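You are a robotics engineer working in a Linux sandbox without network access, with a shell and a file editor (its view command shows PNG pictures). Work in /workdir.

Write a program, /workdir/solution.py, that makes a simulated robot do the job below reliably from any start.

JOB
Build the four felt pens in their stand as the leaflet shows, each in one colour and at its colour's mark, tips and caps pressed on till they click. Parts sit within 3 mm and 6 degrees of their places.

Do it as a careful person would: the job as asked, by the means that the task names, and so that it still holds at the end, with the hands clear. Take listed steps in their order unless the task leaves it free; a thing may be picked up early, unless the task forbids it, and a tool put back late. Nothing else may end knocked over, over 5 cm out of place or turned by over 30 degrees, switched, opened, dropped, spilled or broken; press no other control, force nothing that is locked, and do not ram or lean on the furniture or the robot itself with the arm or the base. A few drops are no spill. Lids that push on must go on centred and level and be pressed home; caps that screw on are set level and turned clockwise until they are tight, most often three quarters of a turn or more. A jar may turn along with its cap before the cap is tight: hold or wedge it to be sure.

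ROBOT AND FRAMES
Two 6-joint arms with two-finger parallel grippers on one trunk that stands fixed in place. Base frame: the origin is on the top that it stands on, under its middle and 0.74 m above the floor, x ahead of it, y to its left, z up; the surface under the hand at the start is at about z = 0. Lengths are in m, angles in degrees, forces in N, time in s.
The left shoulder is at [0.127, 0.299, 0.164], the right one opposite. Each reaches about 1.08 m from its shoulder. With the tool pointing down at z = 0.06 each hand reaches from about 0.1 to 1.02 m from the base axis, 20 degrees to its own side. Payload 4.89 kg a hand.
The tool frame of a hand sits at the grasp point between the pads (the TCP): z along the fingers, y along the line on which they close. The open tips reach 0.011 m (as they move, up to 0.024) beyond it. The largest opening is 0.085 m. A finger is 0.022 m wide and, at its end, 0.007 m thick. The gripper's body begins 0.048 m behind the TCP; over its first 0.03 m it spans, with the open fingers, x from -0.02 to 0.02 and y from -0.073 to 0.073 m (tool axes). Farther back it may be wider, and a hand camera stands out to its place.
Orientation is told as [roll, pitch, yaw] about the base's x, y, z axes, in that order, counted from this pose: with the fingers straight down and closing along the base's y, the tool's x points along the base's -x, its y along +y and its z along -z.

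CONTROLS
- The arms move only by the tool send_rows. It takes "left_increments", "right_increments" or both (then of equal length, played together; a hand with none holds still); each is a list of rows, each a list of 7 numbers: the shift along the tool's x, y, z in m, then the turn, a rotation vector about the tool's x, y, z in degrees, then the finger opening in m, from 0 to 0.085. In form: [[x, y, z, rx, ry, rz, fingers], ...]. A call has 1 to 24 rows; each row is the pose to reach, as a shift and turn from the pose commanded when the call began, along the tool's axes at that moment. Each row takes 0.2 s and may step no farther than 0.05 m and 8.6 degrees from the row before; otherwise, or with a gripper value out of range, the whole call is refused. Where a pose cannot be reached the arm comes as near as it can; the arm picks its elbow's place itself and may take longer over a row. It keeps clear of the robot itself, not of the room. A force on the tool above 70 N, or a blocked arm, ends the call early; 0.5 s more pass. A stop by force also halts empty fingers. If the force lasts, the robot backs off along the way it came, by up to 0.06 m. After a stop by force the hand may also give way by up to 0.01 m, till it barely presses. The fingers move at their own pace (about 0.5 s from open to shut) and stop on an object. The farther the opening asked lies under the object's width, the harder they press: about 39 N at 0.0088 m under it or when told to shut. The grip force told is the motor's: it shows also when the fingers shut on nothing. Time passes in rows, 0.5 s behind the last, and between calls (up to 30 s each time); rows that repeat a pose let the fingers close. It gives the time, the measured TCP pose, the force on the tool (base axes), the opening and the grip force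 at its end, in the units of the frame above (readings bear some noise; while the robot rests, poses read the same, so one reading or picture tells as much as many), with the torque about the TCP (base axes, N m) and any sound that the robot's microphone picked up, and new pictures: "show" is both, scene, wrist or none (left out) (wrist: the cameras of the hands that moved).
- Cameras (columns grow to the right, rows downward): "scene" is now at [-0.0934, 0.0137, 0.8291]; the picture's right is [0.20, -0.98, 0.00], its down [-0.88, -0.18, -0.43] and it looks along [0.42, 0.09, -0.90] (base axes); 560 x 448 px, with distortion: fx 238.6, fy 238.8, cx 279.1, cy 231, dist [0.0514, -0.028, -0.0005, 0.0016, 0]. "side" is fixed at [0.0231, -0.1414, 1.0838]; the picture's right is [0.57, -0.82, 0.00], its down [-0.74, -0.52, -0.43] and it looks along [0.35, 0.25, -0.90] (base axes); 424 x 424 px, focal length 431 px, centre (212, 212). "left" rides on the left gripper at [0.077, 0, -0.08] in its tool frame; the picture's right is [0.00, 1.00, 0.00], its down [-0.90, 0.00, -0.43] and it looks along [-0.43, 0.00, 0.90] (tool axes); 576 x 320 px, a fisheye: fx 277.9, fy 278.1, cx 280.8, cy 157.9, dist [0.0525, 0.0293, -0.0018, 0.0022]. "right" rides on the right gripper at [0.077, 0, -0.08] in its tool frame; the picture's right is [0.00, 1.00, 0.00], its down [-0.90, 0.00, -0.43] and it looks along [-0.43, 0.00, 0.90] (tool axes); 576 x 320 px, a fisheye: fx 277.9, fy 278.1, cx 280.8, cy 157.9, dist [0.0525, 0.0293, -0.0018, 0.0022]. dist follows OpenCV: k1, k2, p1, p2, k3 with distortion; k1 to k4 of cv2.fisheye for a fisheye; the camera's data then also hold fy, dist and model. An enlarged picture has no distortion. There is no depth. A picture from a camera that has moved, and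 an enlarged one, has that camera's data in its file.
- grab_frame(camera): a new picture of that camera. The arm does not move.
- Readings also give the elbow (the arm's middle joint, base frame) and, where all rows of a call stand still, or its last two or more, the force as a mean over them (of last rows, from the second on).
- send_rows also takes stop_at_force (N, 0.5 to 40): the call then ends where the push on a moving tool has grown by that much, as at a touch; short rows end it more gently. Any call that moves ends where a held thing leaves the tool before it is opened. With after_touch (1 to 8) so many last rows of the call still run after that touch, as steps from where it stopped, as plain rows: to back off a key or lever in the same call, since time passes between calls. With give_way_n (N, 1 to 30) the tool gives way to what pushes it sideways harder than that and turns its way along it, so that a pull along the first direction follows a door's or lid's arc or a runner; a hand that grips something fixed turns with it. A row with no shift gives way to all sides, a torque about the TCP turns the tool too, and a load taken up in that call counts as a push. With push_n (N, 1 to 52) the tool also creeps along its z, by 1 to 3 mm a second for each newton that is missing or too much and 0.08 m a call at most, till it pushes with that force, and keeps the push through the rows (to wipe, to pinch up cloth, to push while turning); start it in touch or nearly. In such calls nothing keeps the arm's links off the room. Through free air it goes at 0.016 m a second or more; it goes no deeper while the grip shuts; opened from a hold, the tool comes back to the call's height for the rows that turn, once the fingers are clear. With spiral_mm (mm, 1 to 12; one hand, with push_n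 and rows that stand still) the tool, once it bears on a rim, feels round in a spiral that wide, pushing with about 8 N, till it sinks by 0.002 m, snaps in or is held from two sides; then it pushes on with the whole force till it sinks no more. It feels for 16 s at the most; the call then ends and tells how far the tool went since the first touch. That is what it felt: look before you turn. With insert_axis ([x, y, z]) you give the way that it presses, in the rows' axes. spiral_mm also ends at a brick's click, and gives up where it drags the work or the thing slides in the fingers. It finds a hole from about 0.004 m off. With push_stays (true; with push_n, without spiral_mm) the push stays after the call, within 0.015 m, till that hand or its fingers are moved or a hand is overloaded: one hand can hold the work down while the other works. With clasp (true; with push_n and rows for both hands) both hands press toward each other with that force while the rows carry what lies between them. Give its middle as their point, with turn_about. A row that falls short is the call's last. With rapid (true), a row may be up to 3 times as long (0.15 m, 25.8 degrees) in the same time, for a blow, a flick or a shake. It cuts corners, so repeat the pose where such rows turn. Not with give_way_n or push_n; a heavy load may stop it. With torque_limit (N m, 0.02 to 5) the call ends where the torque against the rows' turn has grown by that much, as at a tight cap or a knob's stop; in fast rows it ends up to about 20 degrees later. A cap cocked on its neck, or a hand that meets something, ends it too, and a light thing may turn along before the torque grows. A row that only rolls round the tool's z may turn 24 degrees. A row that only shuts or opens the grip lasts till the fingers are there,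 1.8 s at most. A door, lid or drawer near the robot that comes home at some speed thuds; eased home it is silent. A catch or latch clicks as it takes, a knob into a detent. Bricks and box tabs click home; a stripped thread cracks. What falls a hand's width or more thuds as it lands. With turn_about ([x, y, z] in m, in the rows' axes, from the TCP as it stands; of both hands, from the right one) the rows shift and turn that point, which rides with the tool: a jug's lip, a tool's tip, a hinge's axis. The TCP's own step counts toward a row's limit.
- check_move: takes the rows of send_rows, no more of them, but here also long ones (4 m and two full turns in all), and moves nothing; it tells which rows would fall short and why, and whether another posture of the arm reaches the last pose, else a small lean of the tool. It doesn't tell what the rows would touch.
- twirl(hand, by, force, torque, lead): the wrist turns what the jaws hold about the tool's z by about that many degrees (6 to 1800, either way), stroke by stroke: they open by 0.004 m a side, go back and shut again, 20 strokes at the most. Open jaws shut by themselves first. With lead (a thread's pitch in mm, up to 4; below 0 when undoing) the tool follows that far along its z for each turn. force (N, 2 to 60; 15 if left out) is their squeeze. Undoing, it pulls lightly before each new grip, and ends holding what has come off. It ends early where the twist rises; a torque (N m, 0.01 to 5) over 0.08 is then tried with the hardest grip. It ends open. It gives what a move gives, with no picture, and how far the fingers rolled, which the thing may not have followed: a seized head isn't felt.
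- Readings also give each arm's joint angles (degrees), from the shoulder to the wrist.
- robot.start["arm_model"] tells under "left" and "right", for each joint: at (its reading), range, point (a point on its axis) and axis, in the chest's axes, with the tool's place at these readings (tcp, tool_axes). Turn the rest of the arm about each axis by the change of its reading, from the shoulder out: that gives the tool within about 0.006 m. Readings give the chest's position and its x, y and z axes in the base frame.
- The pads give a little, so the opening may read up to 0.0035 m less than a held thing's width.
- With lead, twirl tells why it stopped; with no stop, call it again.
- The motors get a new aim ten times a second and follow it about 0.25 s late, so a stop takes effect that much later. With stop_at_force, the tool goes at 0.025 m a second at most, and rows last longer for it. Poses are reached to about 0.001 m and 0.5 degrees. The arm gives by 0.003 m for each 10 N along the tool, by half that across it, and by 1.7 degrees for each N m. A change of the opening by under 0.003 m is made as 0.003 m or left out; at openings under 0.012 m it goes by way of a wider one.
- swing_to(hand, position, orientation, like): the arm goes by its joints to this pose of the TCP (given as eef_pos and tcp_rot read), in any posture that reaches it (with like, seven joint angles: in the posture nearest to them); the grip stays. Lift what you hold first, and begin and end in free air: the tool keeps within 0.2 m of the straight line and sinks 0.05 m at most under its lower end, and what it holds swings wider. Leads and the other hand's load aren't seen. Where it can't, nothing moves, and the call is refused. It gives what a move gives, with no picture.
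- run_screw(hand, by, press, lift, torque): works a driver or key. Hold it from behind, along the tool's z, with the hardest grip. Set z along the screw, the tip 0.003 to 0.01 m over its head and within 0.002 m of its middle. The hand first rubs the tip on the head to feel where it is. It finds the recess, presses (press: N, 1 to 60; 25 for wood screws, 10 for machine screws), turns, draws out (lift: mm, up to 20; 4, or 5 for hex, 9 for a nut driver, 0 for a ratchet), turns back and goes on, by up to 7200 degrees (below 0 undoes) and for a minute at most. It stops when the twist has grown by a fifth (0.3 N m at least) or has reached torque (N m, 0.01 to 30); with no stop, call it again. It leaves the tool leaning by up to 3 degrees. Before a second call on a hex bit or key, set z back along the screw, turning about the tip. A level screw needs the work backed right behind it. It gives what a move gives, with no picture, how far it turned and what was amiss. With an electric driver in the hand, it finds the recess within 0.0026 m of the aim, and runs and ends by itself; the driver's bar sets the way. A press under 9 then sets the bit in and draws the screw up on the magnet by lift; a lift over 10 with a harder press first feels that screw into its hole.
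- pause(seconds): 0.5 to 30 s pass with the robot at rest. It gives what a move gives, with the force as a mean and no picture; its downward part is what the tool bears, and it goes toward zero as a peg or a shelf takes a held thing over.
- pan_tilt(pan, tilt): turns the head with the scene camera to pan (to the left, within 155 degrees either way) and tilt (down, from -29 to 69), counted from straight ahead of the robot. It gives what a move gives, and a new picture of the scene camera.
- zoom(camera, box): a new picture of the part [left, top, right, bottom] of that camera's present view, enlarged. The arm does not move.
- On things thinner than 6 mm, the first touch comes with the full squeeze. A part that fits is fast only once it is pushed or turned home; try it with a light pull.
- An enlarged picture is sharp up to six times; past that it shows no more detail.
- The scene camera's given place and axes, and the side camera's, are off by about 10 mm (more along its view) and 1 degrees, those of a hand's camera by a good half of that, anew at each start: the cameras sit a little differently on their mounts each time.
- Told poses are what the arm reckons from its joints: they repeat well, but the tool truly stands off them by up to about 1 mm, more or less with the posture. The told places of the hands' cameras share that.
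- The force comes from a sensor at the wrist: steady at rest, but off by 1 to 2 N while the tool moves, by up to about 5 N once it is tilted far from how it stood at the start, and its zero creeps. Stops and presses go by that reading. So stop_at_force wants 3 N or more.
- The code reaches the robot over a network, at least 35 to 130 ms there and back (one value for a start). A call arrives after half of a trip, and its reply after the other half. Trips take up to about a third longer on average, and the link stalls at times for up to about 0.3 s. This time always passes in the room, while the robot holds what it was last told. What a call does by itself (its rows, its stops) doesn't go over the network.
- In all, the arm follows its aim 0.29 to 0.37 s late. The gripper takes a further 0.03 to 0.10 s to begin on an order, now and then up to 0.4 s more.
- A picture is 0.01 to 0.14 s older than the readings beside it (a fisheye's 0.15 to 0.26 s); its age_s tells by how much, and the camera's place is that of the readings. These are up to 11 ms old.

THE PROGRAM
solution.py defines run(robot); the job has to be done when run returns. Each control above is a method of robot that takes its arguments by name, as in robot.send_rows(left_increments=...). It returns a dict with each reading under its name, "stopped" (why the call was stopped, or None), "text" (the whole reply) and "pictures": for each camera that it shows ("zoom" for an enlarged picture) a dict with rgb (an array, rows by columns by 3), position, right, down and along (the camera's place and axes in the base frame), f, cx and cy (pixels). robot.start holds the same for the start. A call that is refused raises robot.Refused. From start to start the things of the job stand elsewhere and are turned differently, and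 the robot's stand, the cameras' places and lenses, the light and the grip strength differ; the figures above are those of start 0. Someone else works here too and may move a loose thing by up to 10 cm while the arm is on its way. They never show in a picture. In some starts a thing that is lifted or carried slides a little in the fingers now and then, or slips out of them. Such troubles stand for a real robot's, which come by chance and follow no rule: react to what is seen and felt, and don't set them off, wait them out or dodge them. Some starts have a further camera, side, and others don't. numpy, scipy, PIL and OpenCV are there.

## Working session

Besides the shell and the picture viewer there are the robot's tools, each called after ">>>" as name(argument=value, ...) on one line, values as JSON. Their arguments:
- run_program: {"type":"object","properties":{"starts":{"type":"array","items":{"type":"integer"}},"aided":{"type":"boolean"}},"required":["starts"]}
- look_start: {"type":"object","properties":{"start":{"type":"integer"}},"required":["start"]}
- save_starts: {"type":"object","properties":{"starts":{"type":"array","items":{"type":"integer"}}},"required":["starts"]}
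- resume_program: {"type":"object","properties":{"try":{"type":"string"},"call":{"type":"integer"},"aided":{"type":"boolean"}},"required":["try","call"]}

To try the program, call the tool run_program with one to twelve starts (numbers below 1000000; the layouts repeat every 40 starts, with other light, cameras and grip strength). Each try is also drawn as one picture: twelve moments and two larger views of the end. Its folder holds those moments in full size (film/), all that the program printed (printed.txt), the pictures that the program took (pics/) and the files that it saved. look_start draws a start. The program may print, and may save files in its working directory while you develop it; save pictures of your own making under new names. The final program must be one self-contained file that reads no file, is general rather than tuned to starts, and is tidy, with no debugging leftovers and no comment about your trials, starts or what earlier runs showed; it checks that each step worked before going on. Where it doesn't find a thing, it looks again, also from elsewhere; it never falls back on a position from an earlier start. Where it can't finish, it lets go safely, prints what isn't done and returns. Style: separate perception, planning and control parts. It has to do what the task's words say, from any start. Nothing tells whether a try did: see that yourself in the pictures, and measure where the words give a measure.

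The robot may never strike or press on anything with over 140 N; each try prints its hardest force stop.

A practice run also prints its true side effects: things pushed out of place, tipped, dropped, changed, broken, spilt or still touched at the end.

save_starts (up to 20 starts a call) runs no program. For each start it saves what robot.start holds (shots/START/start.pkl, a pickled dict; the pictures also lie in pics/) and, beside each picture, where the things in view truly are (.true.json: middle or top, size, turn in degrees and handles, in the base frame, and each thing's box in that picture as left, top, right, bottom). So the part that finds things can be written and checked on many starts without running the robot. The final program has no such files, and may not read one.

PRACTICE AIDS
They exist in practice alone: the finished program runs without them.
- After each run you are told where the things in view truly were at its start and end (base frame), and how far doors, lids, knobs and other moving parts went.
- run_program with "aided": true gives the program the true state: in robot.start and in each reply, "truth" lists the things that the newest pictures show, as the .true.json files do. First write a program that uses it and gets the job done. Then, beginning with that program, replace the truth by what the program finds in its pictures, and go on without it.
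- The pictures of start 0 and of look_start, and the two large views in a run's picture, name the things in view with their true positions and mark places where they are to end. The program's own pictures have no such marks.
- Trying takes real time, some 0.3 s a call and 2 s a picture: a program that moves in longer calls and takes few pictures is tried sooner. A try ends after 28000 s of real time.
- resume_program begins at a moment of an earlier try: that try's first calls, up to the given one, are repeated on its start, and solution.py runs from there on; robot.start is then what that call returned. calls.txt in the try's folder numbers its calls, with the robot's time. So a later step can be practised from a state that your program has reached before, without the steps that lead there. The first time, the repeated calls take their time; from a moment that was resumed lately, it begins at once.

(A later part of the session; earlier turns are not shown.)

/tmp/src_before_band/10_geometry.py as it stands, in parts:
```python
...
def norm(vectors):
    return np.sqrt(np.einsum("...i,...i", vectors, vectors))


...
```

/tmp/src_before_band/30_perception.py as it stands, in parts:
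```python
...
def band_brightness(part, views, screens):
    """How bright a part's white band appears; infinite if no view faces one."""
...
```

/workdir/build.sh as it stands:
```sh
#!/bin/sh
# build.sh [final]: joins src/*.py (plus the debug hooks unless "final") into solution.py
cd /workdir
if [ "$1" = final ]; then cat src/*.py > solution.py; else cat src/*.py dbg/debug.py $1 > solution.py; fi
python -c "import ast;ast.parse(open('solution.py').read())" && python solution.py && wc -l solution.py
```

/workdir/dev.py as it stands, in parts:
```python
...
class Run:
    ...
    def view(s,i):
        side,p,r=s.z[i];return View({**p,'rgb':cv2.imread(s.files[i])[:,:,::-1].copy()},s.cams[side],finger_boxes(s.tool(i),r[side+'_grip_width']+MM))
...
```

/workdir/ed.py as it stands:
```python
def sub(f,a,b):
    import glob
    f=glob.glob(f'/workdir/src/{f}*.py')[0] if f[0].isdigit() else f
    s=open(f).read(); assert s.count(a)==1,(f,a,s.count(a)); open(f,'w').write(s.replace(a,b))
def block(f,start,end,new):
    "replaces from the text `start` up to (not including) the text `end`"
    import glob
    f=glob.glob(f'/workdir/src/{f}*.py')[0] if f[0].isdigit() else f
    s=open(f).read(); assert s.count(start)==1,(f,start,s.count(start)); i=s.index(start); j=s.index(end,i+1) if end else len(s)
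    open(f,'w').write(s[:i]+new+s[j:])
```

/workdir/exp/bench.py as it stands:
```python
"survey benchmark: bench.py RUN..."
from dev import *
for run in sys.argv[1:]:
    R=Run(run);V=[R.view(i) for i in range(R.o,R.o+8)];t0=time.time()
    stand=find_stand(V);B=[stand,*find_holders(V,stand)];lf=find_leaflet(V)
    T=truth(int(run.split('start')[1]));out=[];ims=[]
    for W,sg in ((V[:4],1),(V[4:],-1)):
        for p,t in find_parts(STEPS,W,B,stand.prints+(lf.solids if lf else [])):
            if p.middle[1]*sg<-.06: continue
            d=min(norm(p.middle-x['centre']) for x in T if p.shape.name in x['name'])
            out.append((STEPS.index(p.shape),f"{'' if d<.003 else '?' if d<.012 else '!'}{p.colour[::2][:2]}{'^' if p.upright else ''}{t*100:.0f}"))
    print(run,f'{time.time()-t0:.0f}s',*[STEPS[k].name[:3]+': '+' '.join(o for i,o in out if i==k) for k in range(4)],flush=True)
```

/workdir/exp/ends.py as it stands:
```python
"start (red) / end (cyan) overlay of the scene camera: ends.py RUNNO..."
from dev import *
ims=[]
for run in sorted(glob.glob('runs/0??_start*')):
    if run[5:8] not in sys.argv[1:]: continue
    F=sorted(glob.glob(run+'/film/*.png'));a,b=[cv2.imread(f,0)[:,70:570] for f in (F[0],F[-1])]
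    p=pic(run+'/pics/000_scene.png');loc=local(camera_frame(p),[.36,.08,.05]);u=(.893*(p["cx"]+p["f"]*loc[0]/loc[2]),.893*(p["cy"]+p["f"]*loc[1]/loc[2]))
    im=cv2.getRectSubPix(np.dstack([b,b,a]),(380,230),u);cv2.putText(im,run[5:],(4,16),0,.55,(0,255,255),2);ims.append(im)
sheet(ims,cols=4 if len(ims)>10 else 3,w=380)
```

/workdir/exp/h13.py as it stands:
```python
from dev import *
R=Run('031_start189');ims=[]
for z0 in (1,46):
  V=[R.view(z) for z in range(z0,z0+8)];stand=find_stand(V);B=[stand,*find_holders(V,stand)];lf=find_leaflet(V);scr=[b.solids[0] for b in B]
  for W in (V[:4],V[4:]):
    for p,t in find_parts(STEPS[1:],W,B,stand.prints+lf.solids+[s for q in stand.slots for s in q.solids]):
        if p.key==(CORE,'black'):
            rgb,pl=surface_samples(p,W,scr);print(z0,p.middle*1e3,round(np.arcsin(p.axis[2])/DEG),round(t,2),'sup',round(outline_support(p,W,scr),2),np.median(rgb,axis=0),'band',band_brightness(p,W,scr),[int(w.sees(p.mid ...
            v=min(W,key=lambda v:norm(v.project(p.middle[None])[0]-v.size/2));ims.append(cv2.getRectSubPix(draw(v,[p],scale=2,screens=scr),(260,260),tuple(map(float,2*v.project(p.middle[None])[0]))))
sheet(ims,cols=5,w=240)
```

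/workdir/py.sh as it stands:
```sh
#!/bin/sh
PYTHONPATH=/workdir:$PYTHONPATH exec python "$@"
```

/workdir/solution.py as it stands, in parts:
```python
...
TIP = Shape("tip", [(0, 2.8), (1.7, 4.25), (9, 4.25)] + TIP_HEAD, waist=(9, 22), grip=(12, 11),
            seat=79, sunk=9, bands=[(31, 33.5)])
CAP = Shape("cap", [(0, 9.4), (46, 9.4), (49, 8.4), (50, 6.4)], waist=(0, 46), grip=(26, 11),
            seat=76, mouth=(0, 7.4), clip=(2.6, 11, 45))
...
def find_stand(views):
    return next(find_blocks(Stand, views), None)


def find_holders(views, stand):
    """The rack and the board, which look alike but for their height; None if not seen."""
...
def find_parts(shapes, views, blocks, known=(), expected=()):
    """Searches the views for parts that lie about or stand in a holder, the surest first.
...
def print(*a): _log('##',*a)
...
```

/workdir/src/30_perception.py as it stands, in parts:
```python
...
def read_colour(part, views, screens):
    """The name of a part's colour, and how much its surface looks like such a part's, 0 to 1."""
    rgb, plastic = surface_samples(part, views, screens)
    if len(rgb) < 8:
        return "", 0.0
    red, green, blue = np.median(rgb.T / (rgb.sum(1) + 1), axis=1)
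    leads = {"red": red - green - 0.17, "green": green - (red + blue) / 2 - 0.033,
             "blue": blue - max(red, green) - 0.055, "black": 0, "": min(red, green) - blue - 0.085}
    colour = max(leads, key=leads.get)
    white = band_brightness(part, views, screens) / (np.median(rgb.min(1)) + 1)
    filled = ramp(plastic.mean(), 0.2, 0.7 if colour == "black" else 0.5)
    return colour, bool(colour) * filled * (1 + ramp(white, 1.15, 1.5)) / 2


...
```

```bash
cd /workdir && cp -r src /tmp/src_before_band && ./build.sh >/dev/null && (timeout 500 ./py.sh exp/h13.py > /tmp/h13_before.txt 2>&1 &
timeout 500 ./py.sh exp/hard.py > /tmp/hard_before.txt 2>&1; wait); cat /tmp/h13_before.txt /tmp/hard_before.txt; cat dev.py | head -70
```

```text
1 [193.1 445.3  38.6] 89 0.69 sup 0.69 [56.6 56.  57.1] band 113.316536 [1, 1, 0, 0]
1 [273.1 289.2   2. ] 1 0.48 sup 0.7 [52.2 47.4 38.2] band 50.398907 [1, 1, 1, 0]
1 [ 279.8 -217.6    4.9] -1 0.71 sup 0.72 [29.4 24.9 19.9] band 31.163008 [0, 1, 1, 0]
1 [ 148.9 -101.6   22.6] 28 0.59 sup 0.59 [39.6 43.7 55.2] band 97.591774 [0, 0, 1, 1]
46 [ 281.3 -124.9    4.6] 1 0.76 sup 0.76 [35.1 31.  25.2] band 40.59061 [0, 1, 1, 1]
46 [ 279.4 -223.6    3. ] -1 0.75 sup 0.75 [28.5 24.9 19.5] band 35.154514 [0, 1, 1, 0]
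46 [ 148.3 -100.9   21.5] -26 0.61 sup 0.61 [42.  44.9 52.6] band 107.874374 [0, 0, 1, 1]
46 [192.6 445.6  37.9] 89 0.72 sup 0.72 [57.  55.1 55.2] band 126.25307 [1, 1, 0, 0]
46 [ 148.2 -100.1   22.3] 24 0.63 sup 0.63 [43.2 48.1 58.8] band 110.42239 [0, 0, 0, 1]
0 6s [('black cap', array([-0.2, -0.1, -0.9]), -23, 0.77)] weak: []
1 1s [('black cap', array([-0.1, -0.3, -0.6]), -23, 0.82)] weak: []
2 13s [('green ink core', array([-0.2, -0.5, -0.4]), -89, 0.71)] weak: [('green cap', 0.57), ('red cap', 0.47)]
3 11s [('blue ink core', array([ 1. , -0.4, -0.8]), -89, 0.72)] weak: []
4 20s [('green ink core', array([ 0.6,  0.1, -0.5]), 7, 0.8), ('black tip', array([  5. , -11.3, -11.5]), 52, 0.6)] weak: [('black tip', 0.6), ('black tip', 0.52), ('blue tip', 0.49)]
5 20s [('red barrel', array([-0.7,  1.2, -0.2]), 90, 0.61)] weak: []
6 15s [('black barrel', array([0.4, 0.6, 0. ]), 90, 0.68)] weak: []
7 37s [('black ink core', array([-0. , -0.9,  0.7]), 0, 0.66)] weak: [('blue tip', 0.49)]
import glob,json,pickle,sys,time,types
import numpy as np,cv2
S=types.ModuleType('S');sys.modules['S']=S
for f in sorted(glob.glob('/workdir/src/*.py')): exec(compile(open(f).read(),f,'exec'),S.__dict__)
globals().update({k:v for k,v in S.__dict__.items() if not k.startswith('__')})
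np.set_printoptions(precision=1,suppress=True,linewidth=170)
def pic(f):
    p=json.load(open(f.replace('.png','.json')));p['rgb']=cv2.imread(f)[:,:,::-1].copy();return p
def zooms(run): return sorted(glob.glob(f'/workdir/runs/{run}/pics/*zoom.png'),key=lambda f:int(f.split('/')[-1].split('_')[0]))
def truth(st):
    seen={}
    for f in glob.glob(f'/workdir/shots/{st%40}/pics/*.true.json'):
        for t in json.load(open(f))['things']: seen[(t['name'],tuple(t['centre']))]=t
    return list(seen.values())
def draw(view,things,out=None,scale=1,screens=()):
    im=cv2.resize(np.clip(view.raw[...,::-1],0,255).astype(np.uint8),None,fx=scale,fy=scale,interpolation=cv2.INTER_CUBIC)
    for t in things:
        if t is None: continue
        p,_=t.outline(local(t.frame,view.eye));p=apply(t.frame,p);p=p[view.sees(p,screens)]
        for u in (view.project(p)+.5)*scale-.5: cv2.circle(im,(int(round(u[0])),int(round(u[1]))),0,(255,0,255),-1)
    if out: cv2.imwrite(out,im)
    return im
import re
class Run:
    "views of a logged run under its calibration"
    def __init__(s,name):
        s.name=name;s.start,s.rec=pickle.load(open(f'/workdir/runs/{name}/rec.pkl','rb'));s.files=zooms(name)
        s.cams={k:HandCamera(s.start['pictures'][k]) for k in('left','right')};s.z=[];last={}
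        for n,kw,r in s.rec:
            if isinstance(r,str): continue
            if n=='zoom': s.z.append((kw['camera'],r['pictures']['zoom'],last))
            elif 't' in r: last=r
        L=[l for l in open(f'/workdir/runs/{name}/log.txt') if ' calib ' in l and 'None' not in l]
        for l in L:
            side=s.z[int(l.split()[2][1:])][0]
            _,t,r=[np.array(x.split(),float) for x in re.findall(r'\[(.*?)\]',l)];s.cams[side].correction=pose(turn(r*DEG),t*MM)
        s.o=int(' walls ' in open(f'/workdir/runs/{name}/log.txt').read())
        for k,c in s.cams.items(): c.set_balance([s.view(i) for i in range(s.o,8+s.o) if s.z[i][0]==k])
    def tool(s,i):
        side,p,r=s.z[i];return pose(Rotation.from_euler('xyz',r[side+'_tcp_rot'],degrees=True).as_matrix()@FINGERS_DOWN,r[side+'_eef_pos'])
    def view(s,i):
        side,p,r=s.z[i];return View({**p,'rgb':cv2.imread(s.files[i])[:,:,::-1].copy()},s.cams[side],finger_boxes(s.tool(i),r[side+'_grip_width']+MM))
def sheet(ims,out='/workdir/pics/m.png',cols=3,w=512):
    ims=[cv2.resize(i,(w,int(w*i.shape[0]/i.shape[1])),interpolation=cv2.INTER_AREA) for i in ims];h=max(i.shape[0] for i in ims)
    ims=[np.pad(i,((0,h-i.shape[0]),(0,0),(0,0))) for i in ims];ims+=[ims[0]*0]*(-len(ims)%cols)
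    cv2.imwrite(out,np.vstack([np.hstack(ims[k:k+cols]) for k in range(0,len(ims),cols)]))
```

```bash
cd /workdir && (timeout 560 ./py.sh exp/bench.py 031_start172 031_start175 031_start177 031_start178 031_start179 > /tmp/b1_before.txt 2>&1 &
timeout 560 ./py.sh exp/bench.py 031_start180 031_start186 031_start189 030_start120 030_start125 > /tmp/b2_before.txt 2>&1; wait); cat /tmp/b1_before.txt /tmp/b2_before.txt
```

```text
031_start172 38s bar: rd^79 bu^74 ge^68 ba^65 ink: !ge^84 ba^83 !bu^82 rd^82 !ba57 tip: rd89 ba^86 bu^80 ge78 cap: ba^95 ge90 bu^88 rd85
031_start175 37s bar: bu^86 rd^73 ge^70 ba^66 ink: ge^86 rd^86 ba^84 bu^83 !ba48 tip: ge88 ba81 bu^72 ?rd52 cap: !bu95 rd92 ge^87 ba75
031_start177 42s bar: bu^76 ba^66 ge^65 rd^62 ink: ge^85 rd^84 ba^82 bu^63 !ba48 tip: rd92 ge89 bu79 ?ba50 cap: ba^87 !bu85 rd84 ge68
031_start178 35s bar: bu^79 ge^77 ba^69 rd^68 ink: bu^85 ba^85 ge^85 rd^82 tip: rd90 ge^83 ba^77 bu^76 cap: rd86 !bu82 ba76 ge68
031_start179 39s bar: bu^82 rd^82 ba^78 ge^75 ink: ba^86 rd^85 ge^82 bu^80 tip: rd87 ge^77 bu76 ?ba48 cap: !bu84 ge^83 rd82 ba68
Traceback (most recent call last):
  File "/workdir/exp/bench.py", line 10, in <module>
    d=min(norm(p.middle-x['centre']) for x in T if p.shape.name in x['name'])
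ValueError: min() iterable argument is empty
```

```bash
cd /workdir && python - <<'E'
from ed import *
sub('30','(np.median(rgb.min(1)) + 1)','(np.median(rgb.min(1)) + 10)')
E
(timeout 560 ./py.sh exp/bench.py 031_start172 031_start175 031_start177 031_start178 031_start179 > /tmp/b1.txt 2>&1 &
timeout 560 ./py.sh exp/bench.py 031_start180 031_start186 031_start189 030_start120 030_start125 > /tmp/b2.txt 2>&1; wait); cat /tmp/b1.txt /tmp/b2.txt
```

```text
031_start172 41s bar: rd^79 bu^74 ge^68 ba^65 ink: !ge^84 ba^83 !bu^82 rd^82 tip: rd89 ba^86 bu^80 ge78 cap: ba^95 ge90 bu^88 rd85
031_start175 36s bar: bu^86 rd^73 ge^70 ba^66 ink: ge^86 rd^86 ba^84 bu^69 tip: ge88 ba81 bu^72 ?rd57 cap: !bu95 rd92 ge^87 ba75
031_start177 42s bar: bu^76 ba^66 ge^65 rd^62 ink: ge^85 rd^84 ba^82 bu^48 !ba48 tip: rd92 ge89 bu79 ?ba50 cap: ba^87 !bu85 rd84 ge68
031_start178 35s bar: bu^79 ge^77 ba^69 rd^68 ink: bu^85 ba^85 ge^85 rd^82 tip: rd90 ge^83 ba^77 bu^76 cap: rd86 !bu82 ba76 ge68
031_start179 39s bar: bu^82 rd^82 ba^78 ge^75 ink: ba^86 rd^85 ge^82 bu^77 tip: rd87 ge^77 bu76 ?ba48 cap: !bu84 ge^83 rd82 ba68
Traceback (most recent call last):
  File "/workdir/exp/bench.py", line 10, in <module>
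    d=min(norm(p.middle-x['centre']) for x in T if p.shape.name in x['name'])
ValueError: min() iterable argument is empty
```

```bash
cd /workdir && python - <<'E'
from ed import *
sub('30','''    white = band_brightness(part, views, screens) / (np.median(rgb.min(1)) + 10)
''','''    body = np.median(rgb.min(1)) + (1 if part.upright else 10)
    white = band_brightness(part, views, screens) / body
''')
sub('exp/bench.py',"d=min(norm(p.middle-x['centre']) for x in T if p.shape.name in x['name'])","d=min([norm(p.middle-x['centre']) for x in T if p.shape.name in x['name']] or [0])")
E
(timeout 560 sh -c './py.sh exp/h13.py; ./py.sh exp/hard.py; ./py.sh exp/bench.py 031_start175 031_start177' > /tmp/b1.txt 2>&1 &
timeout 560 ./py.sh exp/bench.py 031_start180 031_start186 031_start189 030_start120 030_start125 029_start100 029_start103 029_start107 > /tmp/b2.txt 2>&1; wait); cat /tmp/b1.txt /tmp/b2.txt
```

```text
1 [193.1 445.3  38.6] 89 0.69 sup 0.69 [56.6 56.  57.1] band 113.316536 [1, 1, 0, 0]
1 [ 149.3 -102.5   23.5] 31 0.48 sup 0.6 [41.8 47.  65.2] band 74.74123 [0, 0, 1, 1]
46 [ 148.3 -100.9   21.5] -26 0.61 sup 0.61 [42.  44.9 52.6] band 107.874374 [0, 0, 1, 1]
46 [192.6 445.6  37.9] 89 0.72 sup 0.72 [57.  55.1 55.2] band 126.25307 [1, 1, 0, 0]
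46 [ 148.2 -100.1   22.3] 24 0.63 sup 0.63 [43.2 48.1 58.8] band 110.42239 [0, 0, 0, 1]
0 6s [('black cap', array([-0.2, -0.1, -0.9]), -23, 0.77)] weak: []
1 2s [('black cap', array([-0.1, -0.3, -0.6]), -23, 0.82)] weak: []
2 13s [('green ink core', array([-0.2, -0.5, -0.4]), -89, 0.71)] weak: [('green cap', 0.57), ('red cap', 0.47)]
3 11s [('blue ink core', array([ 1. , -0.4, -0.8]), -89, 0.72)] weak: []
4 20s [('green ink core', array([ 0.6,  0.1, -0.5]), 7, 0.8), ('black tip', array([  5. , -11.3, -11.5]), 52, 0.6)] weak: [('black tip', 0.6), ('black tip', 0.52), ('blue tip', 0.49)]
5 24s [('red barrel', array([-0.7,  1.2, -0.2]), 90, 0.61)] weak: []
6 17s [('black barrel', array([0.4, 0.6, 0. ]), 90, 0.68)] weak: []
7 38s [('black ink core', array([-0. , -0.9,  0.7]), 0, 0.66)] weak: [('blue tip', 0.49)]
031_start175 42s bar: bu^86 rd^73 ge^70 ba^66 ink: ge^86 rd^86 ba^84 bu^83 tip: ge88 ba81 bu^72 ?rd57 cap: !bu95 rd92 ge^87 ba75
031_start177 47s bar: bu^76 ba^66 ge^65 rd^62 ink: ge^85 rd^84 ba^82 bu^63 !ba48 tip: rd92 ge89 bu79 ?ba50 cap: ba^87 !bu85 rd84 ge68
031_start180 45s bar: bu^76 ge^75 rd^74 ba^69 ink: ba^87 ge^85 bu^84 rd^83 tip: rd91 ge85 ba^79 bu^75 cap: bu97 rd96 ba90 ge90
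031_start186 48s bar: rd^82 bu^79 ge^78 ba^71 ink: ba^84 ge^83 bu^83 rd^77 tip: rd89 ba84 bu84 ge83 cap: ge84 rd84 bu78 ba73
031_start189 51s bar: ba^62 rd^60 ge^59 bu^54 ink: bu^81 rd^78 ge^78 ba^69 ba48 tip: bu84 rd^82 ge^81 cap: bu90 rd81 ge^80 ba60
030_start120 47s bar: bu^82 rd^69 ba^66 ge^64 ink: ba^83 rd^83 bu^83 ge^79 tip: !ba48 bu87 ge87 ba86 rd82 cap: rd88 !bu95 rd91 ba83 ge82
030_start125 38s bar: rd^82 bu^80 ge^78 ba^75 ink: ba^84 rd^84 bu^83 ge^82 !ba^56 tip: rd91 ge85 bu^83 ba78 !ba51 cap: !bu94 ge90 ba85 rd84
029_start100 43s bar: ge^72 rd^72 bu^71 ba^70 ink: bu^83 ge^82 ba^82 rd^73 tip: rd85 ba^73 ge72 bu^70 cap: ba87 rd87 ge82 bu82
029_start103 47s bar: bu^81 rd^76 ge^73 ba^69 ink: ge^90 bu^87 rd^85 ba^81 ba54 tip: bu93 rd86 ba80 ge78 ba49 cap: rd90 rd88 ge83 ba78 bu69
029_start107 40s bar: bu^83 ge^70 ba^66 rd^65 ink: ge^83 rd^81 bu^80 ba^77 tip: rd91 ba87 ge83 bu^72 cap: rd92 bu89 ba88 rd85 ge84
```

```bash
cd /workdir && cat > exp/h14.py <<'E'
from dev import *
R=Run('031_start175');V=[R.view(z) for z in range(1,9)];stand=find_stand(V);B=[stand,*find_holders(V,stand)]
P=[p for p,t in find_parts([TIP,CAP],V[4:],B,stand.prints)];p0=next(p for p in P if p.key==(TIP,'black'))
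for zs in ((71,72),(105,106)):
    W=[R.view(z) for z in zs]
    for E in ((),P):
        print(zs,len(E),[(str(q),round(t,2),round(norm(q.middle-p0.middle)*1e3,1)) for q,t in find_parts([TIP,CAP],W,B,stand.prints,E)])
E
timeout 500 ./py.sh exp/h14.py; ./build.sh final; awk 'length>100' solution.py; python -m pyflakes solution.py 2>&1 | head; grep -n -i -E 'open\(|pickle|debug|truth|trial|TODO' solution.py
```

```text
(71, 72) 0 [('red tip', 0.95, np.float64(46.6))]
(71, 72) 9 [('red tip', 0.95, np.float64(46.6)), ('black tip', 0.8, np.float64(0.5))]
(105, 106) 0 [('red tip', 0.95, np.float64(46.6))]
(105, 106) 9 [('red tip', 0.95, np.float64(46.6)), ('black tip', 0.76, np.float64(1.0))]
2448 solution.py
python3.13: No module named pyflakes
```

>>> run_program(starts=[201,202,203,204,209,213,221,224])

```text
start 201: the program ran to its end; ended at 1364 s after 856 calls; force stops 0; side effects: none; picture: runs/032_start201/film.png
truly, at the start (base frame, m): pen stand middle [0.296, -0.016, 0.015], turned 143.0 degrees; felt pen barrel middle [0.333, 0.233, 0.048], turned -102.0 degrees; ink core middle [0.282, 0.302, 0.039], turned -102.0 degrees; felt pen barrel middle [0.356, 0.343, 0.048], turned -102.0 degrees; ink core middle [0.258, 0.192, 0.039], turned -102.0 degrees; felt pen barrel middle [0.321, 0.179, 0.048], turned -102.0 degrees; ink core middle [0.294, 0.356, 0.039], turned -102.0 degrees; felt pen barrel middle [0.344, 0.288, 0.048], turned -102.0 degrees; ink core middle [0.27, 0.247, 0.039], turned -102.0 degrees; felt pen tip middle [0.208, -0.327, 0.007], turned 123.0 degrees; felt pen cap middle [0.345, -0.207, 0.025], turned 69.0 degrees; felt pen tip middle [0.283, -0.283, 0.027], turned -90.0 degrees; felt pen cap middle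 [0.335, -0.15, 0.025], turned -76.0 degrees; felt pen tip middle [0.187, -0.231, 0.007], turned 65.0 degrees; felt pen cap middle [0.368, -0.26, 0.025], turned 163.0 degrees; felt pen tip middle [0.283, -0.171, 0.027], turned -90.0 degrees
truly, at the end (base frame, m): pen stand middle [0.296, -0.016, 0.015], turned 143.0 degrees; felt pen barrel middle [0.353, -0.069, 0.048], turned -56.0 degrees; ink core middle [0.354, -0.069, 0.047], turned -58.0 degrees; felt pen barrel middle [0.312, -0.038, 0.048], turned -56.0 degrees; ink core middle [0.312, -0.038, 0.047], turned -64.0 degrees; felt pen barrel middle [0.27, -0.006, 0.048], turned -57.0 degrees; ink core middle [0.27, -0.006, 0.047], turned -62.0 degrees; felt pen barrel middle [0.228, 0.024, 0.048], turned -57.0 degrees; ink core middle [0.228, 0.024, 0.047], turned -60.0 degrees; felt pen tip middle [0.353, -0.069, 0.103], turned 45.0 degrees; felt pen cap middle [0.352, -0.068, 0.105], turned 144.0 degrees; felt pen cap middle [0.311, -0.037, 0.105], turned 144.0 degrees; felt pen tip middle [0.27, -0.007, 0.103], turned -147.0 degrees; felt pen cap middle [0.269, -0.006, 0.105], turned 144.0 degrees; felt pen cap middle [0.227, 0.025, 0.105], turned 143.0 degrees; yellow t-shirt middle [0.232, 0.584, 0.035], its own corners (two of the hem, then the upper outer ends) [[0.207, 0.644, 0.001], [0.254, 0.593, 0.001], [0.22, 0.48, 0.002], [0.192, 0.56, 0.001]], the middle of its top edge [0.211, 0.568, 0.077], 17% lying open
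All four pens are built.

start 202: the program ran to its end; ended at 1394 s after 880 calls; force stops 0; side effects: none; picture: runs/032_start202/film.png
truly, at the start (base frame, m): pen stand middle [0.337, 0.179, 0.015], turned 9.0 degrees; felt pen barrel middle [0.339, 0.359, 0.048], turned -93.0 degrees; ink core middle [0.278, 0.419, 0.039], turned -93.0 degrees; felt pen barrel middle [0.345, 0.471, 0.048], turned -93.0 degrees; ink core middle [0.272, 0.307, 0.039], turned -93.0 degrees; felt pen barrel middle [0.336, 0.303, 0.048], turned -93.0 degrees; ink core middle [0.281, 0.475, 0.039], turned -93.0 degrees; felt pen barrel middle [0.342, 0.415, 0.048], turned -93.0 degrees; ink core middle [0.275, 0.363, 0.039], turned -93.0 degrees; felt pen tip middle [0.208, -0.247, 0.007], turned -59.0 degrees; felt pen cap middle [0.332, -0.133, 0.025], turned 15.0 degrees; felt pen tip middle [0.205, -0.164, 0.007], turned 157.0 degrees; felt pen cap middle [0.328, -0.069, 0.025], turned -31.0 degrees; felt pen tip middle [0.215, -0.106, 0.007], turned -25.0 degrees; felt pen cap middle [0.348, -0.183, 0.041], turned 0.0 degrees; felt pen tip middle [0.201, -0.066, 0.007], turned 74.0 degrees
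truly, at the end (base frame, m): pen stand middle [0.337, 0.179, 0.015], turned 9.0 degrees; felt pen barrel middle [0.259, 0.175, 0.048], turned -17.0 degrees; ink core middle [0.258, 0.175, 0.047], turned 159.0 degrees; felt pen barrel middle [0.31, 0.183, 0.048], turned -17.0 degrees; ink core middle [0.31, 0.184, 0.047], turned -72.0 degrees; felt pen barrel middle [0.362, 0.191, 0.048], turned -17.0 degrees; ink core middle [0.362, 0.191, 0.047], turned 97.0 degrees; felt pen barrel middle [0.413, 0.2, 0.048], turned -16.0 degrees; ink core middle [0.412, 0.2, 0.047], turned 146.0 degrees; felt pen tip middle [0.259, 0.175, 0.103], turned -103.0 degrees; felt pen cap middle [0.26, 0.175, 0.105], turned 10.0 degrees; felt pen tip middle [0.31, 0.183, 0.103], turned -102.0 degrees; felt pen cap middle [0.311, 0.183, 0.105], turned 10.0 degrees; felt pen tip middle [0.362, 0.191, 0.103], turned -65.0 degrees; felt pen cap middle [0.363, 0.191, 0.105], turned 9.0 degrees; felt pen tip middle [0.413, 0.2, 0.103], turned -90.0 degrees
All four pens are built.

start 203: the program ran to its end; ended at 1573 s after 950 calls; force stops 0; side effects: none; picture: runs/032_start203/film.png
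truly, at the start (base frame, m): pen stand middle [0.301, 0.094, 0.015], turned -15.0 degrees; felt pen barrel middle [0.345, 0.298, 0.048], turned -80.0 degrees; ink core middle [0.272, 0.342, 0.039], turned -80.0 degrees; felt pen barrel middle [0.326, 0.408, 0.048], turned -80.0 degrees; ink core middle [0.292, 0.232, 0.039], turned -80.0 degrees; felt pen barrel middle [0.355, 0.243, 0.048], turned -80.0 degrees; ink core middle [0.263, 0.397, 0.039], turned -80.0 degrees; felt pen barrel middle [0.336, 0.353, 0.048], turned -80.0 degrees; ink core middle [0.282, 0.287, 0.039], turned -80.0 degrees; felt pen tip middle [0.217, -0.313, 0.007], turned -77.0 degrees; felt pen cap middle [0.348, -0.177, 0.041], turned 0.0 degrees; felt pen tip middle [0.23, -0.227, 0.007], turned 63.0 degrees; felt pen cap middle [0.376, -0.118, 0.025], turned -136.0 degrees; felt pen tip middle [0.236, -0.164, 0.007], turned 58.0 degrees; felt pen cap middle [0.392, -0.267, 0.009], turned 176.0 degrees; felt pen tip middle [0.218, -0.115, 0.007], turned 18.0 degrees
truly, at the end (base frame, m): pen stand middle [0.301, 0.094, 0.015], turned -15.0 degrees; felt pen barrel middle [0.228, 0.121, 0.048], turned -20.0 degrees; ink core middle [0.227, 0.121, 0.047], turned -176.0 degrees; felt pen barrel middle [0.278, 0.108, 0.048], turned -13.0 degrees; ink core middle [0.278, 0.107, 0.047], turned -28.0 degrees; felt pen barrel middle [0.329, 0.095, 0.048], turned -22.0 degrees; ink core middle [0.328, 0.095, 0.047], turned 138.0 degrees; felt pen barrel middle [0.379, 0.081, 0.048], turned -15.0 degrees; ink core middle [0.379, 0.082, 0.047], turned -6.0 degrees; felt pen tip middle [0.228, 0.121, 0.103], turned -104.0 degrees; felt pen cap middle [0.229, 0.121, 0.105], turned -14.0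 degrees; felt pen tip middle [0.278, 0.108, 0.103], turned -59.0 degrees; felt pen cap middle [0.279, 0.108, 0.105], turned -15.0 degrees; felt pen tip middle [0.329, 0.095, 0.103], turned -150.0 degrees; felt pen cap middle [0.33, 0.095, 0.105], turned -14.0 degrees; felt pen tip middle [0.379, 0.081, 0.103], turned -104.0 degrees
All four pens are built.

start 204: the program ran to its end; ended at 2469 s after 1550 calls; force stops 0; side effects: none; picture: runs/032_start204/film.png
truly, at the start (base frame, m): pen stand middle [0.213, 0.003, 0.015], turned 18.0 degrees; felt pen barrel middle [0.28, 0.301, 0.048], turned -100.0 degrees; ink core middle [0.227, 0.367, 0.039], turned -100.0 degrees; felt pen barrel middle [0.3, 0.411, 0.048], turned -100.0 degrees; ink core middle [0.207, 0.257, 0.039], turned -100.0 degrees; felt pen barrel middle [0.27, 0.246, 0.048], turned -100.0 degrees; ink core middle [0.237, 0.422, 0.039], turned -100.0 degrees; felt pen barrel middle [0.29, 0.356, 0.048], turned -100.0 degrees; ink core middle [0.217, 0.312, 0.039], turned -100.0 degrees; felt pen tip middle [0.233, -0.289, 0.027], turned -90.0 degrees; felt pen cap middle [0.319, -0.178, 0.025], turned 134.0 degrees; felt pen tip middle [0.233, -0.233, 0.027], turned -90.0 degrees; felt pen cap middle [0.36, -0.087, 0.008], turned 94.0 degrees; felt pen tip middle [0.233, -0.177, 0.027], turned -90.0 degrees; felt pen cap middle [0.377, -0.262, 0.008], turned -10.0 degrees; felt pen tip middle [0.186, -0.149, 0.007], turned -105.0 degrees
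truly, at the end (base frame, m): pen stand middle [0.213, 0.003, 0.015], turned 18.0 degrees; felt pen barrel middle [0.137, -0.013, 0.048], turned -175.0 degrees; ink core middle [0.136, -0.014, 0.047], turned 56.0 degrees; felt pen barrel middle [0.186, 0.003, 0.048], turned -70.0 degrees; ink core middle [0.186, 0.002, 0.047], turned 129.0 degrees; felt pen barrel middle [0.235, 0.018, 0.048], turned -9.0 degrees; ink core middle [0.235, 0.018, 0.047], turned 62.0 degrees; felt pen barrel middle [0.285, 0.034, 0.048], turned -116.0 degrees; ink core middle [0.285, 0.034, 0.047], turned 84.0 degrees; felt pen tip middle [0.137, -0.013, 0.103], turned 120.0 degrees; felt pen cap middle [0.138, -0.013, 0.105], turned 18.0 degrees; felt pen tip middle [0.186, 0.003, 0.103], turned -62.0 degrees; felt pen cap middle [0.187, 0.003, 0.105], turned 18.0 degrees; felt pen tip middle [0.235, 0.018, 0.103], turned 0.0 degrees; felt pen cap middle [0.237, 0.019, 0.105], turned 18.0 degrees; felt pen tip middle [0.285, 0.034, 0.103], turned -121.0 degrees
Looking again, since the blue tip is not where it was.
Looking again, since the hand was stopped on its way up.
The black cap slipped out of the fingers.
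Looking again, since the black cap is not where it was.
Looking again, since the black cap is missing.
Looking again, since the black cap is not where it was.
All four pens are built.

start 209: the program ran to its end; ended at 1524 s after 893 calls; force stops 0; side effects: none; picture: runs/032_start209/film.png
truly, at the start (base frame, m): pen stand middle [0.272, 0.118, 0.015], turned -82.0 degrees; felt pen barrel middle [0.324, 0.339, 0.048], turned -89.0 degrees; ink core middle [0.259, 0.394, 0.039], turned -89.0 degrees; felt pen barrel middle [0.322, 0.451, 0.048], turned -89.0 degrees; ink core middle [0.262, 0.282, 0.039], turned -89.0 degrees; felt pen barrel middle [0.326, 0.283, 0.048], turned -89.0 degrees; ink core middle [0.258, 0.45, 0.039], turned -89.0 degrees; felt pen barrel middle [0.323, 0.395, 0.048], turned -89.0 degrees; ink core middle [0.26, 0.338, 0.039], turned -89.0 degrees; felt pen tip middle [0.213, -0.239, 0.007], turned 67.0 degrees; felt pen cap middle [0.348, -0.127, 0.041], turned 0.0 degrees; felt pen tip middle [0.208, -0.173, 0.007], turned -174.0 degrees; felt pen cap middle [0.404, -0.031, 0.008], turned 29.0 degrees; felt pen tip middle [0.228, -0.134, 0.007], turned -2.0 degrees; felt pen cap middle [0.334, -0.207, 0.025], turned -152.0 degrees; felt pen tip middle [0.23, -0.085, 0.007], turned -57.0 degrees
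truly, at the end (base frame, m): pen stand middle [0.272, 0.119, 0.015], turned -82.0 degrees; felt pen barrel middle [0.269, 0.197, 0.048], turned -60.0 degrees; ink core middle [0.269, 0.197, 0.047], turned -167.0 degrees; felt pen barrel middle [0.276, 0.146, 0.048], turned -29.0 degrees; ink core middle [0.276, 0.146, 0.047], turned -17.0 degrees; felt pen barrel middle [0.283, 0.094, 0.048], turned -58.0 degrees; ink core middle [0.283, 0.094, 0.047], turned 100.0 degrees; felt pen barrel middle [0.291, 0.042, 0.048], turned -42.0 degrees; ink core middle [0.291, 0.043, 0.047], turned 163.0 degrees; felt pen tip middle [0.269, 0.197, 0.103], turned 15.0 degrees; felt pen cap middle [0.269, 0.196, 0.105], turned -82.0 degrees; felt pen tip middle [0.276, 0.146, 0.103], turned -135.0 degrees; felt pen cap middle [0.276, 0.145, 0.105], turned -82.0 degrees; felt pen tip middle [0.283, 0.094, 0.103], turned -28.0 degrees; felt pen cap middle [0.283, 0.093, 0.105], turned -82.0 degrees; felt pen tip middle [0.29, 0.042, 0.103], turned -179.0 degrees
All four pens are built.

start 213: the program ran to its end; ended at 1631 s after 970 calls; force stops 0; side effects: none; picture: runs/032_start213/film.png
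truly, at the start (base frame, m): pen stand middle [0.29, 0.059, 0.015], turned -101.0 degrees; felt pen barrel middle [0.34, 0.273, 0.048], turned -90.0 degrees; ink core middle [0.276, 0.329, 0.039], turned -90.0 degrees; felt pen barrel middle [0.34, 0.385, 0.048], turned -90.0 degrees; ink core middle [0.277, 0.217, 0.039], turned -90.0 degrees; felt pen barrel middle [0.341, 0.217, 0.048], turned -90.0 degrees; ink core middle [0.276, 0.385, 0.039], turned -90.0 degrees; felt pen barrel middle [0.34, 0.329, 0.048], turned -90.0 degrees; ink core middle [0.276, 0.273, 0.039], turned -90.0 degrees; felt pen tip middle [0.221, -0.32, 0.007], turned 80.0 degrees; felt pen cap middle [0.406, -0.149, 0.01], turned -142.0 degrees; felt pen tip middle [0.23, -0.212, 0.007], turned -48.0 degrees; felt pen cap middle [0.366, -0.083, 0.011], turned -10.0 degrees; felt pen tip middle [0.218, -0.159, 0.007], turned 142.0 degrees; felt pen cap middle [0.316, -0.258, 0.025], turned 46.0 degrees; felt pen tip middle [0.281, -0.13, 0.027], turned -90.0 degrees
truly, at the end (base frame, m): pen stand middle [0.29, 0.059, 0.015], turned -101.0 degrees; felt pen barrel middle [0.313, 0.135, 0.048], turned -76.0 degrees; ink core middle [0.313, 0.135, 0.047], turned -75.0 degrees; felt pen barrel middle [0.303, 0.083, 0.048], turned -30.0 degrees; ink core middle [0.304, 0.083, 0.047], turned -32.0 degrees; felt pen barrel middle [0.294, 0.032, 0.048], turned -77.0 degrees; ink core middle [0.294, 0.033, 0.047], turned 107.0 degrees; felt pen barrel middle [0.284, -0.018, 0.048], turned -45.0 degrees; ink core middle [0.283, -0.019, 0.047], turned -30.0 degrees; felt pen tip middle [0.313, 0.135, 0.103], turned -15.0 degrees; felt pen cap middle [0.313, 0.133, 0.105], turned -98.0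 degrees; felt pen tip middle [0.303, 0.083, 0.103], turned -75.0 degrees; felt pen cap middle [0.303, 0.082, 0.105], turned -101.0 degrees; felt pen tip middle [0.294, 0.032, 0.103], turned -29.0 degrees; felt pen cap middle [0.294, 0.031, 0.105], turned -101.0 degrees; felt pen tip middle [0.284, -0.018, 0.103], turned -106.0 degrees
All four pens are built.

start 221: the program ran to its end; ended at 1457 s after 857 calls; force stops 0; side effects: none; picture: runs/032_start221/film.png
truly, at the start (base frame, m): pen stand middle [0.26, -0.008, 0.015], turned -17.0 degrees; felt pen barrel middle [0.338, 0.204, 0.048], turned -100.0 degrees; ink core middle [0.285, 0.27, 0.039], turned -100.0 degrees; felt pen barrel middle [0.357, 0.315, 0.048], turned -100.0 degrees; ink core middle [0.266, 0.16, 0.039], turned -100.0 degrees; felt pen barrel middle [0.329, 0.149, 0.048], turned -100.0 degrees; ink core middle [0.294, 0.325, 0.039], turned -100.0 degrees; felt pen barrel middle [0.348, 0.26, 0.048], turned -100.0 degrees; ink core middle [0.275, 0.215, 0.039], turned -100.0 degrees; felt pen tip middle [0.234, -0.33, 0.007], turned 161.0 degrees; felt pen cap middle [0.425, -0.203, 0.008], turned -86.0 degrees; felt pen tip middle [0.283, -0.283, 0.027], turned -90.0 degrees; felt pen cap middle [0.416, -0.158, 0.008], turned -148.0 degrees; felt pen tip middle [0.283, -0.227, 0.027], turned -90.0 degrees; felt pen cap middle [0.414, -0.281, 0.008], turned 39.0 degrees; felt pen tip middle [0.283, -0.171, 0.027], turned -90.0 degrees
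truly, at the end (base frame, m): pen stand middle [0.26, -0.008, 0.015], turned -17.0 degrees; felt pen barrel middle [0.187, 0.023, 0.048], turned -39.0 degrees; ink core middle [0.188, 0.023, 0.047], turned -89.0 degrees; felt pen barrel middle [0.238, 0.008, 0.048], turned -53.0 degrees; ink core middle [0.237, 0.008, 0.047], turned -60.0 degrees; felt pen barrel middle [0.287, -0.008, 0.048], turned -40.0 degrees; ink core middle [0.288, -0.008, 0.047], turned -66.0 degrees; felt pen barrel middle [0.337, -0.023, 0.048], turned -55.0 degrees; ink core middle [0.337, -0.022, 0.047], turned -65.0 degrees; felt pen tip middle [0.187, 0.023, 0.103], turned 0.0 degrees; felt pen cap middle [0.189, 0.023, 0.105], turned -17.0 degrees; felt pen cap middle [0.239, 0.007, 0.105], turned -18.0 degrees; felt pen tip middle [0.287, -0.008, 0.103], turned -1.0 degrees; felt pen cap middle [0.289, -0.008, 0.105], turned -16.0 degrees; felt pen tip middle [0.337, -0.023, 0.103], turned 14.0 degrees; felt pen cap middle [0.338, -0.023, 0.105], turned -16.0 degrees
All four pens are built.

start 224: the program ran to its end; ended at 1468 s after 912 calls; force stops 0; side effects: none; picture: runs/032_start224/film.png
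truly, at the start (base frame, m): pen stand middle [0.268, -0.011, 0.015], turned -131.0 degrees; felt pen barrel middle [0.341, 0.222, 0.048], turned -78.0 degrees; ink core middle [0.267, 0.264, 0.039], turned -78.0 degrees; felt pen barrel middle [0.318, 0.332, 0.048], turned -78.0 degrees; ink core middle [0.29, 0.154, 0.039], turned -78.0 degrees; felt pen barrel middle [0.353, 0.168, 0.048], turned -78.0 degrees; ink core middle [0.255, 0.318, 0.039], turned -78.0 degrees; felt pen barrel middle [0.33, 0.277, 0.048], turned -78.0 degrees; ink core middle [0.279, 0.209, 0.039], turned -78.0 degrees; felt pen tip middle [0.235, -0.421, 0.007], turned -90.0 degrees; felt pen cap middle [0.411, -0.267, 0.008], turned 84.0 degrees; felt pen tip middle [0.283, -0.333, 0.027], turned -90.0 degrees; felt pen cap middle [0.327, -0.173, 0.009], turned -74.0 degrees; felt pen tip middle [0.283, -0.277, 0.027], turned -90.0 degrees; felt pen cap middle [0.422, -0.325, 0.008], turned 36.0 degrees; felt pen tip middle [0.217, -0.243, 0.007], turned -173.0 degrees
truly, at the end (base frame, m): pen stand middle [0.268, -0.01, 0.015], turned -131.0 degrees; felt pen barrel middle [0.325, 0.043, 0.048], turned 41.0 degrees; ink core middle [0.326, 0.043, 0.047], turned -28.0 degrees; felt pen barrel middle [0.291, 0.004, 0.048], turned -34.0 degrees; ink core middle [0.291, 0.004, 0.047], turned -22.0 degrees; felt pen barrel middle [0.257, -0.035, 0.048], turned -93.0 degrees; ink core middle [0.257, -0.035, 0.047], turned 159.0 degrees; felt pen barrel middle [0.223, -0.074, 0.048], turned -48.0 degrees; ink core middle [0.222, -0.075, 0.047], turned -41.0 degrees; felt pen tip middle [0.325, 0.043, 0.103], turned 103.0 degrees; felt pen cap middle [0.324, 0.042, 0.105], turned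 -131.0 degrees; felt pen tip middle [0.291, 0.004, 0.103], turned -30.0 degrees; felt pen cap middle [0.29, 0.003, 0.105], turned -132.0 degrees; felt pen tip middle [0.257, -0.035, 0.103], turned -75.0 degrees; felt pen cap middle [0.256, -0.036, 0.105], turned -132.0 degrees; felt pen tip middle [0.223, -0.074, 0.103], turned 119.0 degrees
Looking again, since the green tip is not where it was.
All four pens are built.
```

```bash
cd /workdir && cp solution.py runs/good_032.py && ./py.sh exp/ends.py 032; for d in runs/032_*; do echo $d $(grep -c -i -E 'snap|click' $d/calls.txt); done; head -c 1500 runs/032_start204/calls.txt; ls runs/032_start204 runs/032_start204/pics | head -20; ls runs/032_start204/pics | wc -l
```

```text
runs/032_start201 0
runs/032_start202 0
runs/032_start203 0
runs/032_start204 0
runs/032_start209 0
runs/032_start213 0
runs/032_start221 0
runs/032_start224 0
1 1.2 s send_rows
2 3.7 s send_rows
3 4.9 s send_rows
4 9.8 s send_rows
5 14.5 s send_rows
6 15.4 s send_rows
7 16.6 s send_rows
8 17.6 s pause
9 17.6 s zoom
10 17.8 s check_move
11 20.5 s send_rows
12 21.6 s pause
13 21.6 s zoom
14 21.8 s check_move
15 24.1 s send_rows
16 25.1 s pause
17 25.2 s zoom
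18 25.3 s check_move
19 28.1 s send_rows
20 29.1 s pause
21 29.1 s zoom
22 29.3 s check_move
23 32.0 s send_rows
24 33.0 s pause
25 33.1 s zoom
26 38.0 s send_rows
27 38.9 s send_rows
28 39.1 s check_move
29 43.8 s send_rows
30 47.8 s send_rows
31 48.8 s pause
32 48.9 s zoom
33 49.0 s check_move
34 51.7 s send_rows
35 52.8 s pause
36 52.8 s zoom
37 53.0 s check_move
38 55.7 s send_rows
39 56.8 s pause
40 56.8 s zoom
41 56.9 s check_move
42 59.7 s send_rows
43 60.7 s pause
44 60.8 s zoom
45 67.4 s check_move
46 70.1 s send_rows
47 71.2 s pause
48 71.2 s zoom
49 71.3 s check_move
50 74.5 s send_rows
51 75.5 s pause
52 75.6 s zoom
53 75.7 s check_move
54 78.2 s send_rows
55 79.3 s pause
56 79.3 s zoom
57 79.5 s check_move
58 83.0 s send_rows
59 84.0 s pause
60 84.1 s zoom
61 84.2 s check_move
62 88.6 s send_rows
63 89.6 s pause
64 89.7 s zoom
65 89.9 s check_move
66 94.6 s send_rows
67 97.3 s send_rows
68 98.4 s pause
69 98.4 s zoom
70 98.6 s check_move
71 101.5 s send_rows
72 102.6 s pause
73 102.6 s zoom
74 112.0 s send_rows
75 116.7 s send_rows
76 121.4 s send_rows
77 122.3 s send_rows
78 122.5 s check_move
79 126.8 s send_rows
80 127.8 s pause
81 127.9 s zoom
82 128.0 s check_moruns/032_start204:
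calls.txt
film
film.png
pics
printed.txt
solution.py

runs/032_start204/pics:
000_left.json
000_left.png
000_right.json
000_right.png
000_scene.json
000_scene.png
000_side.json
000_side.png
011_zoom.json
011_zoom.png
016_zoom.json
466
```

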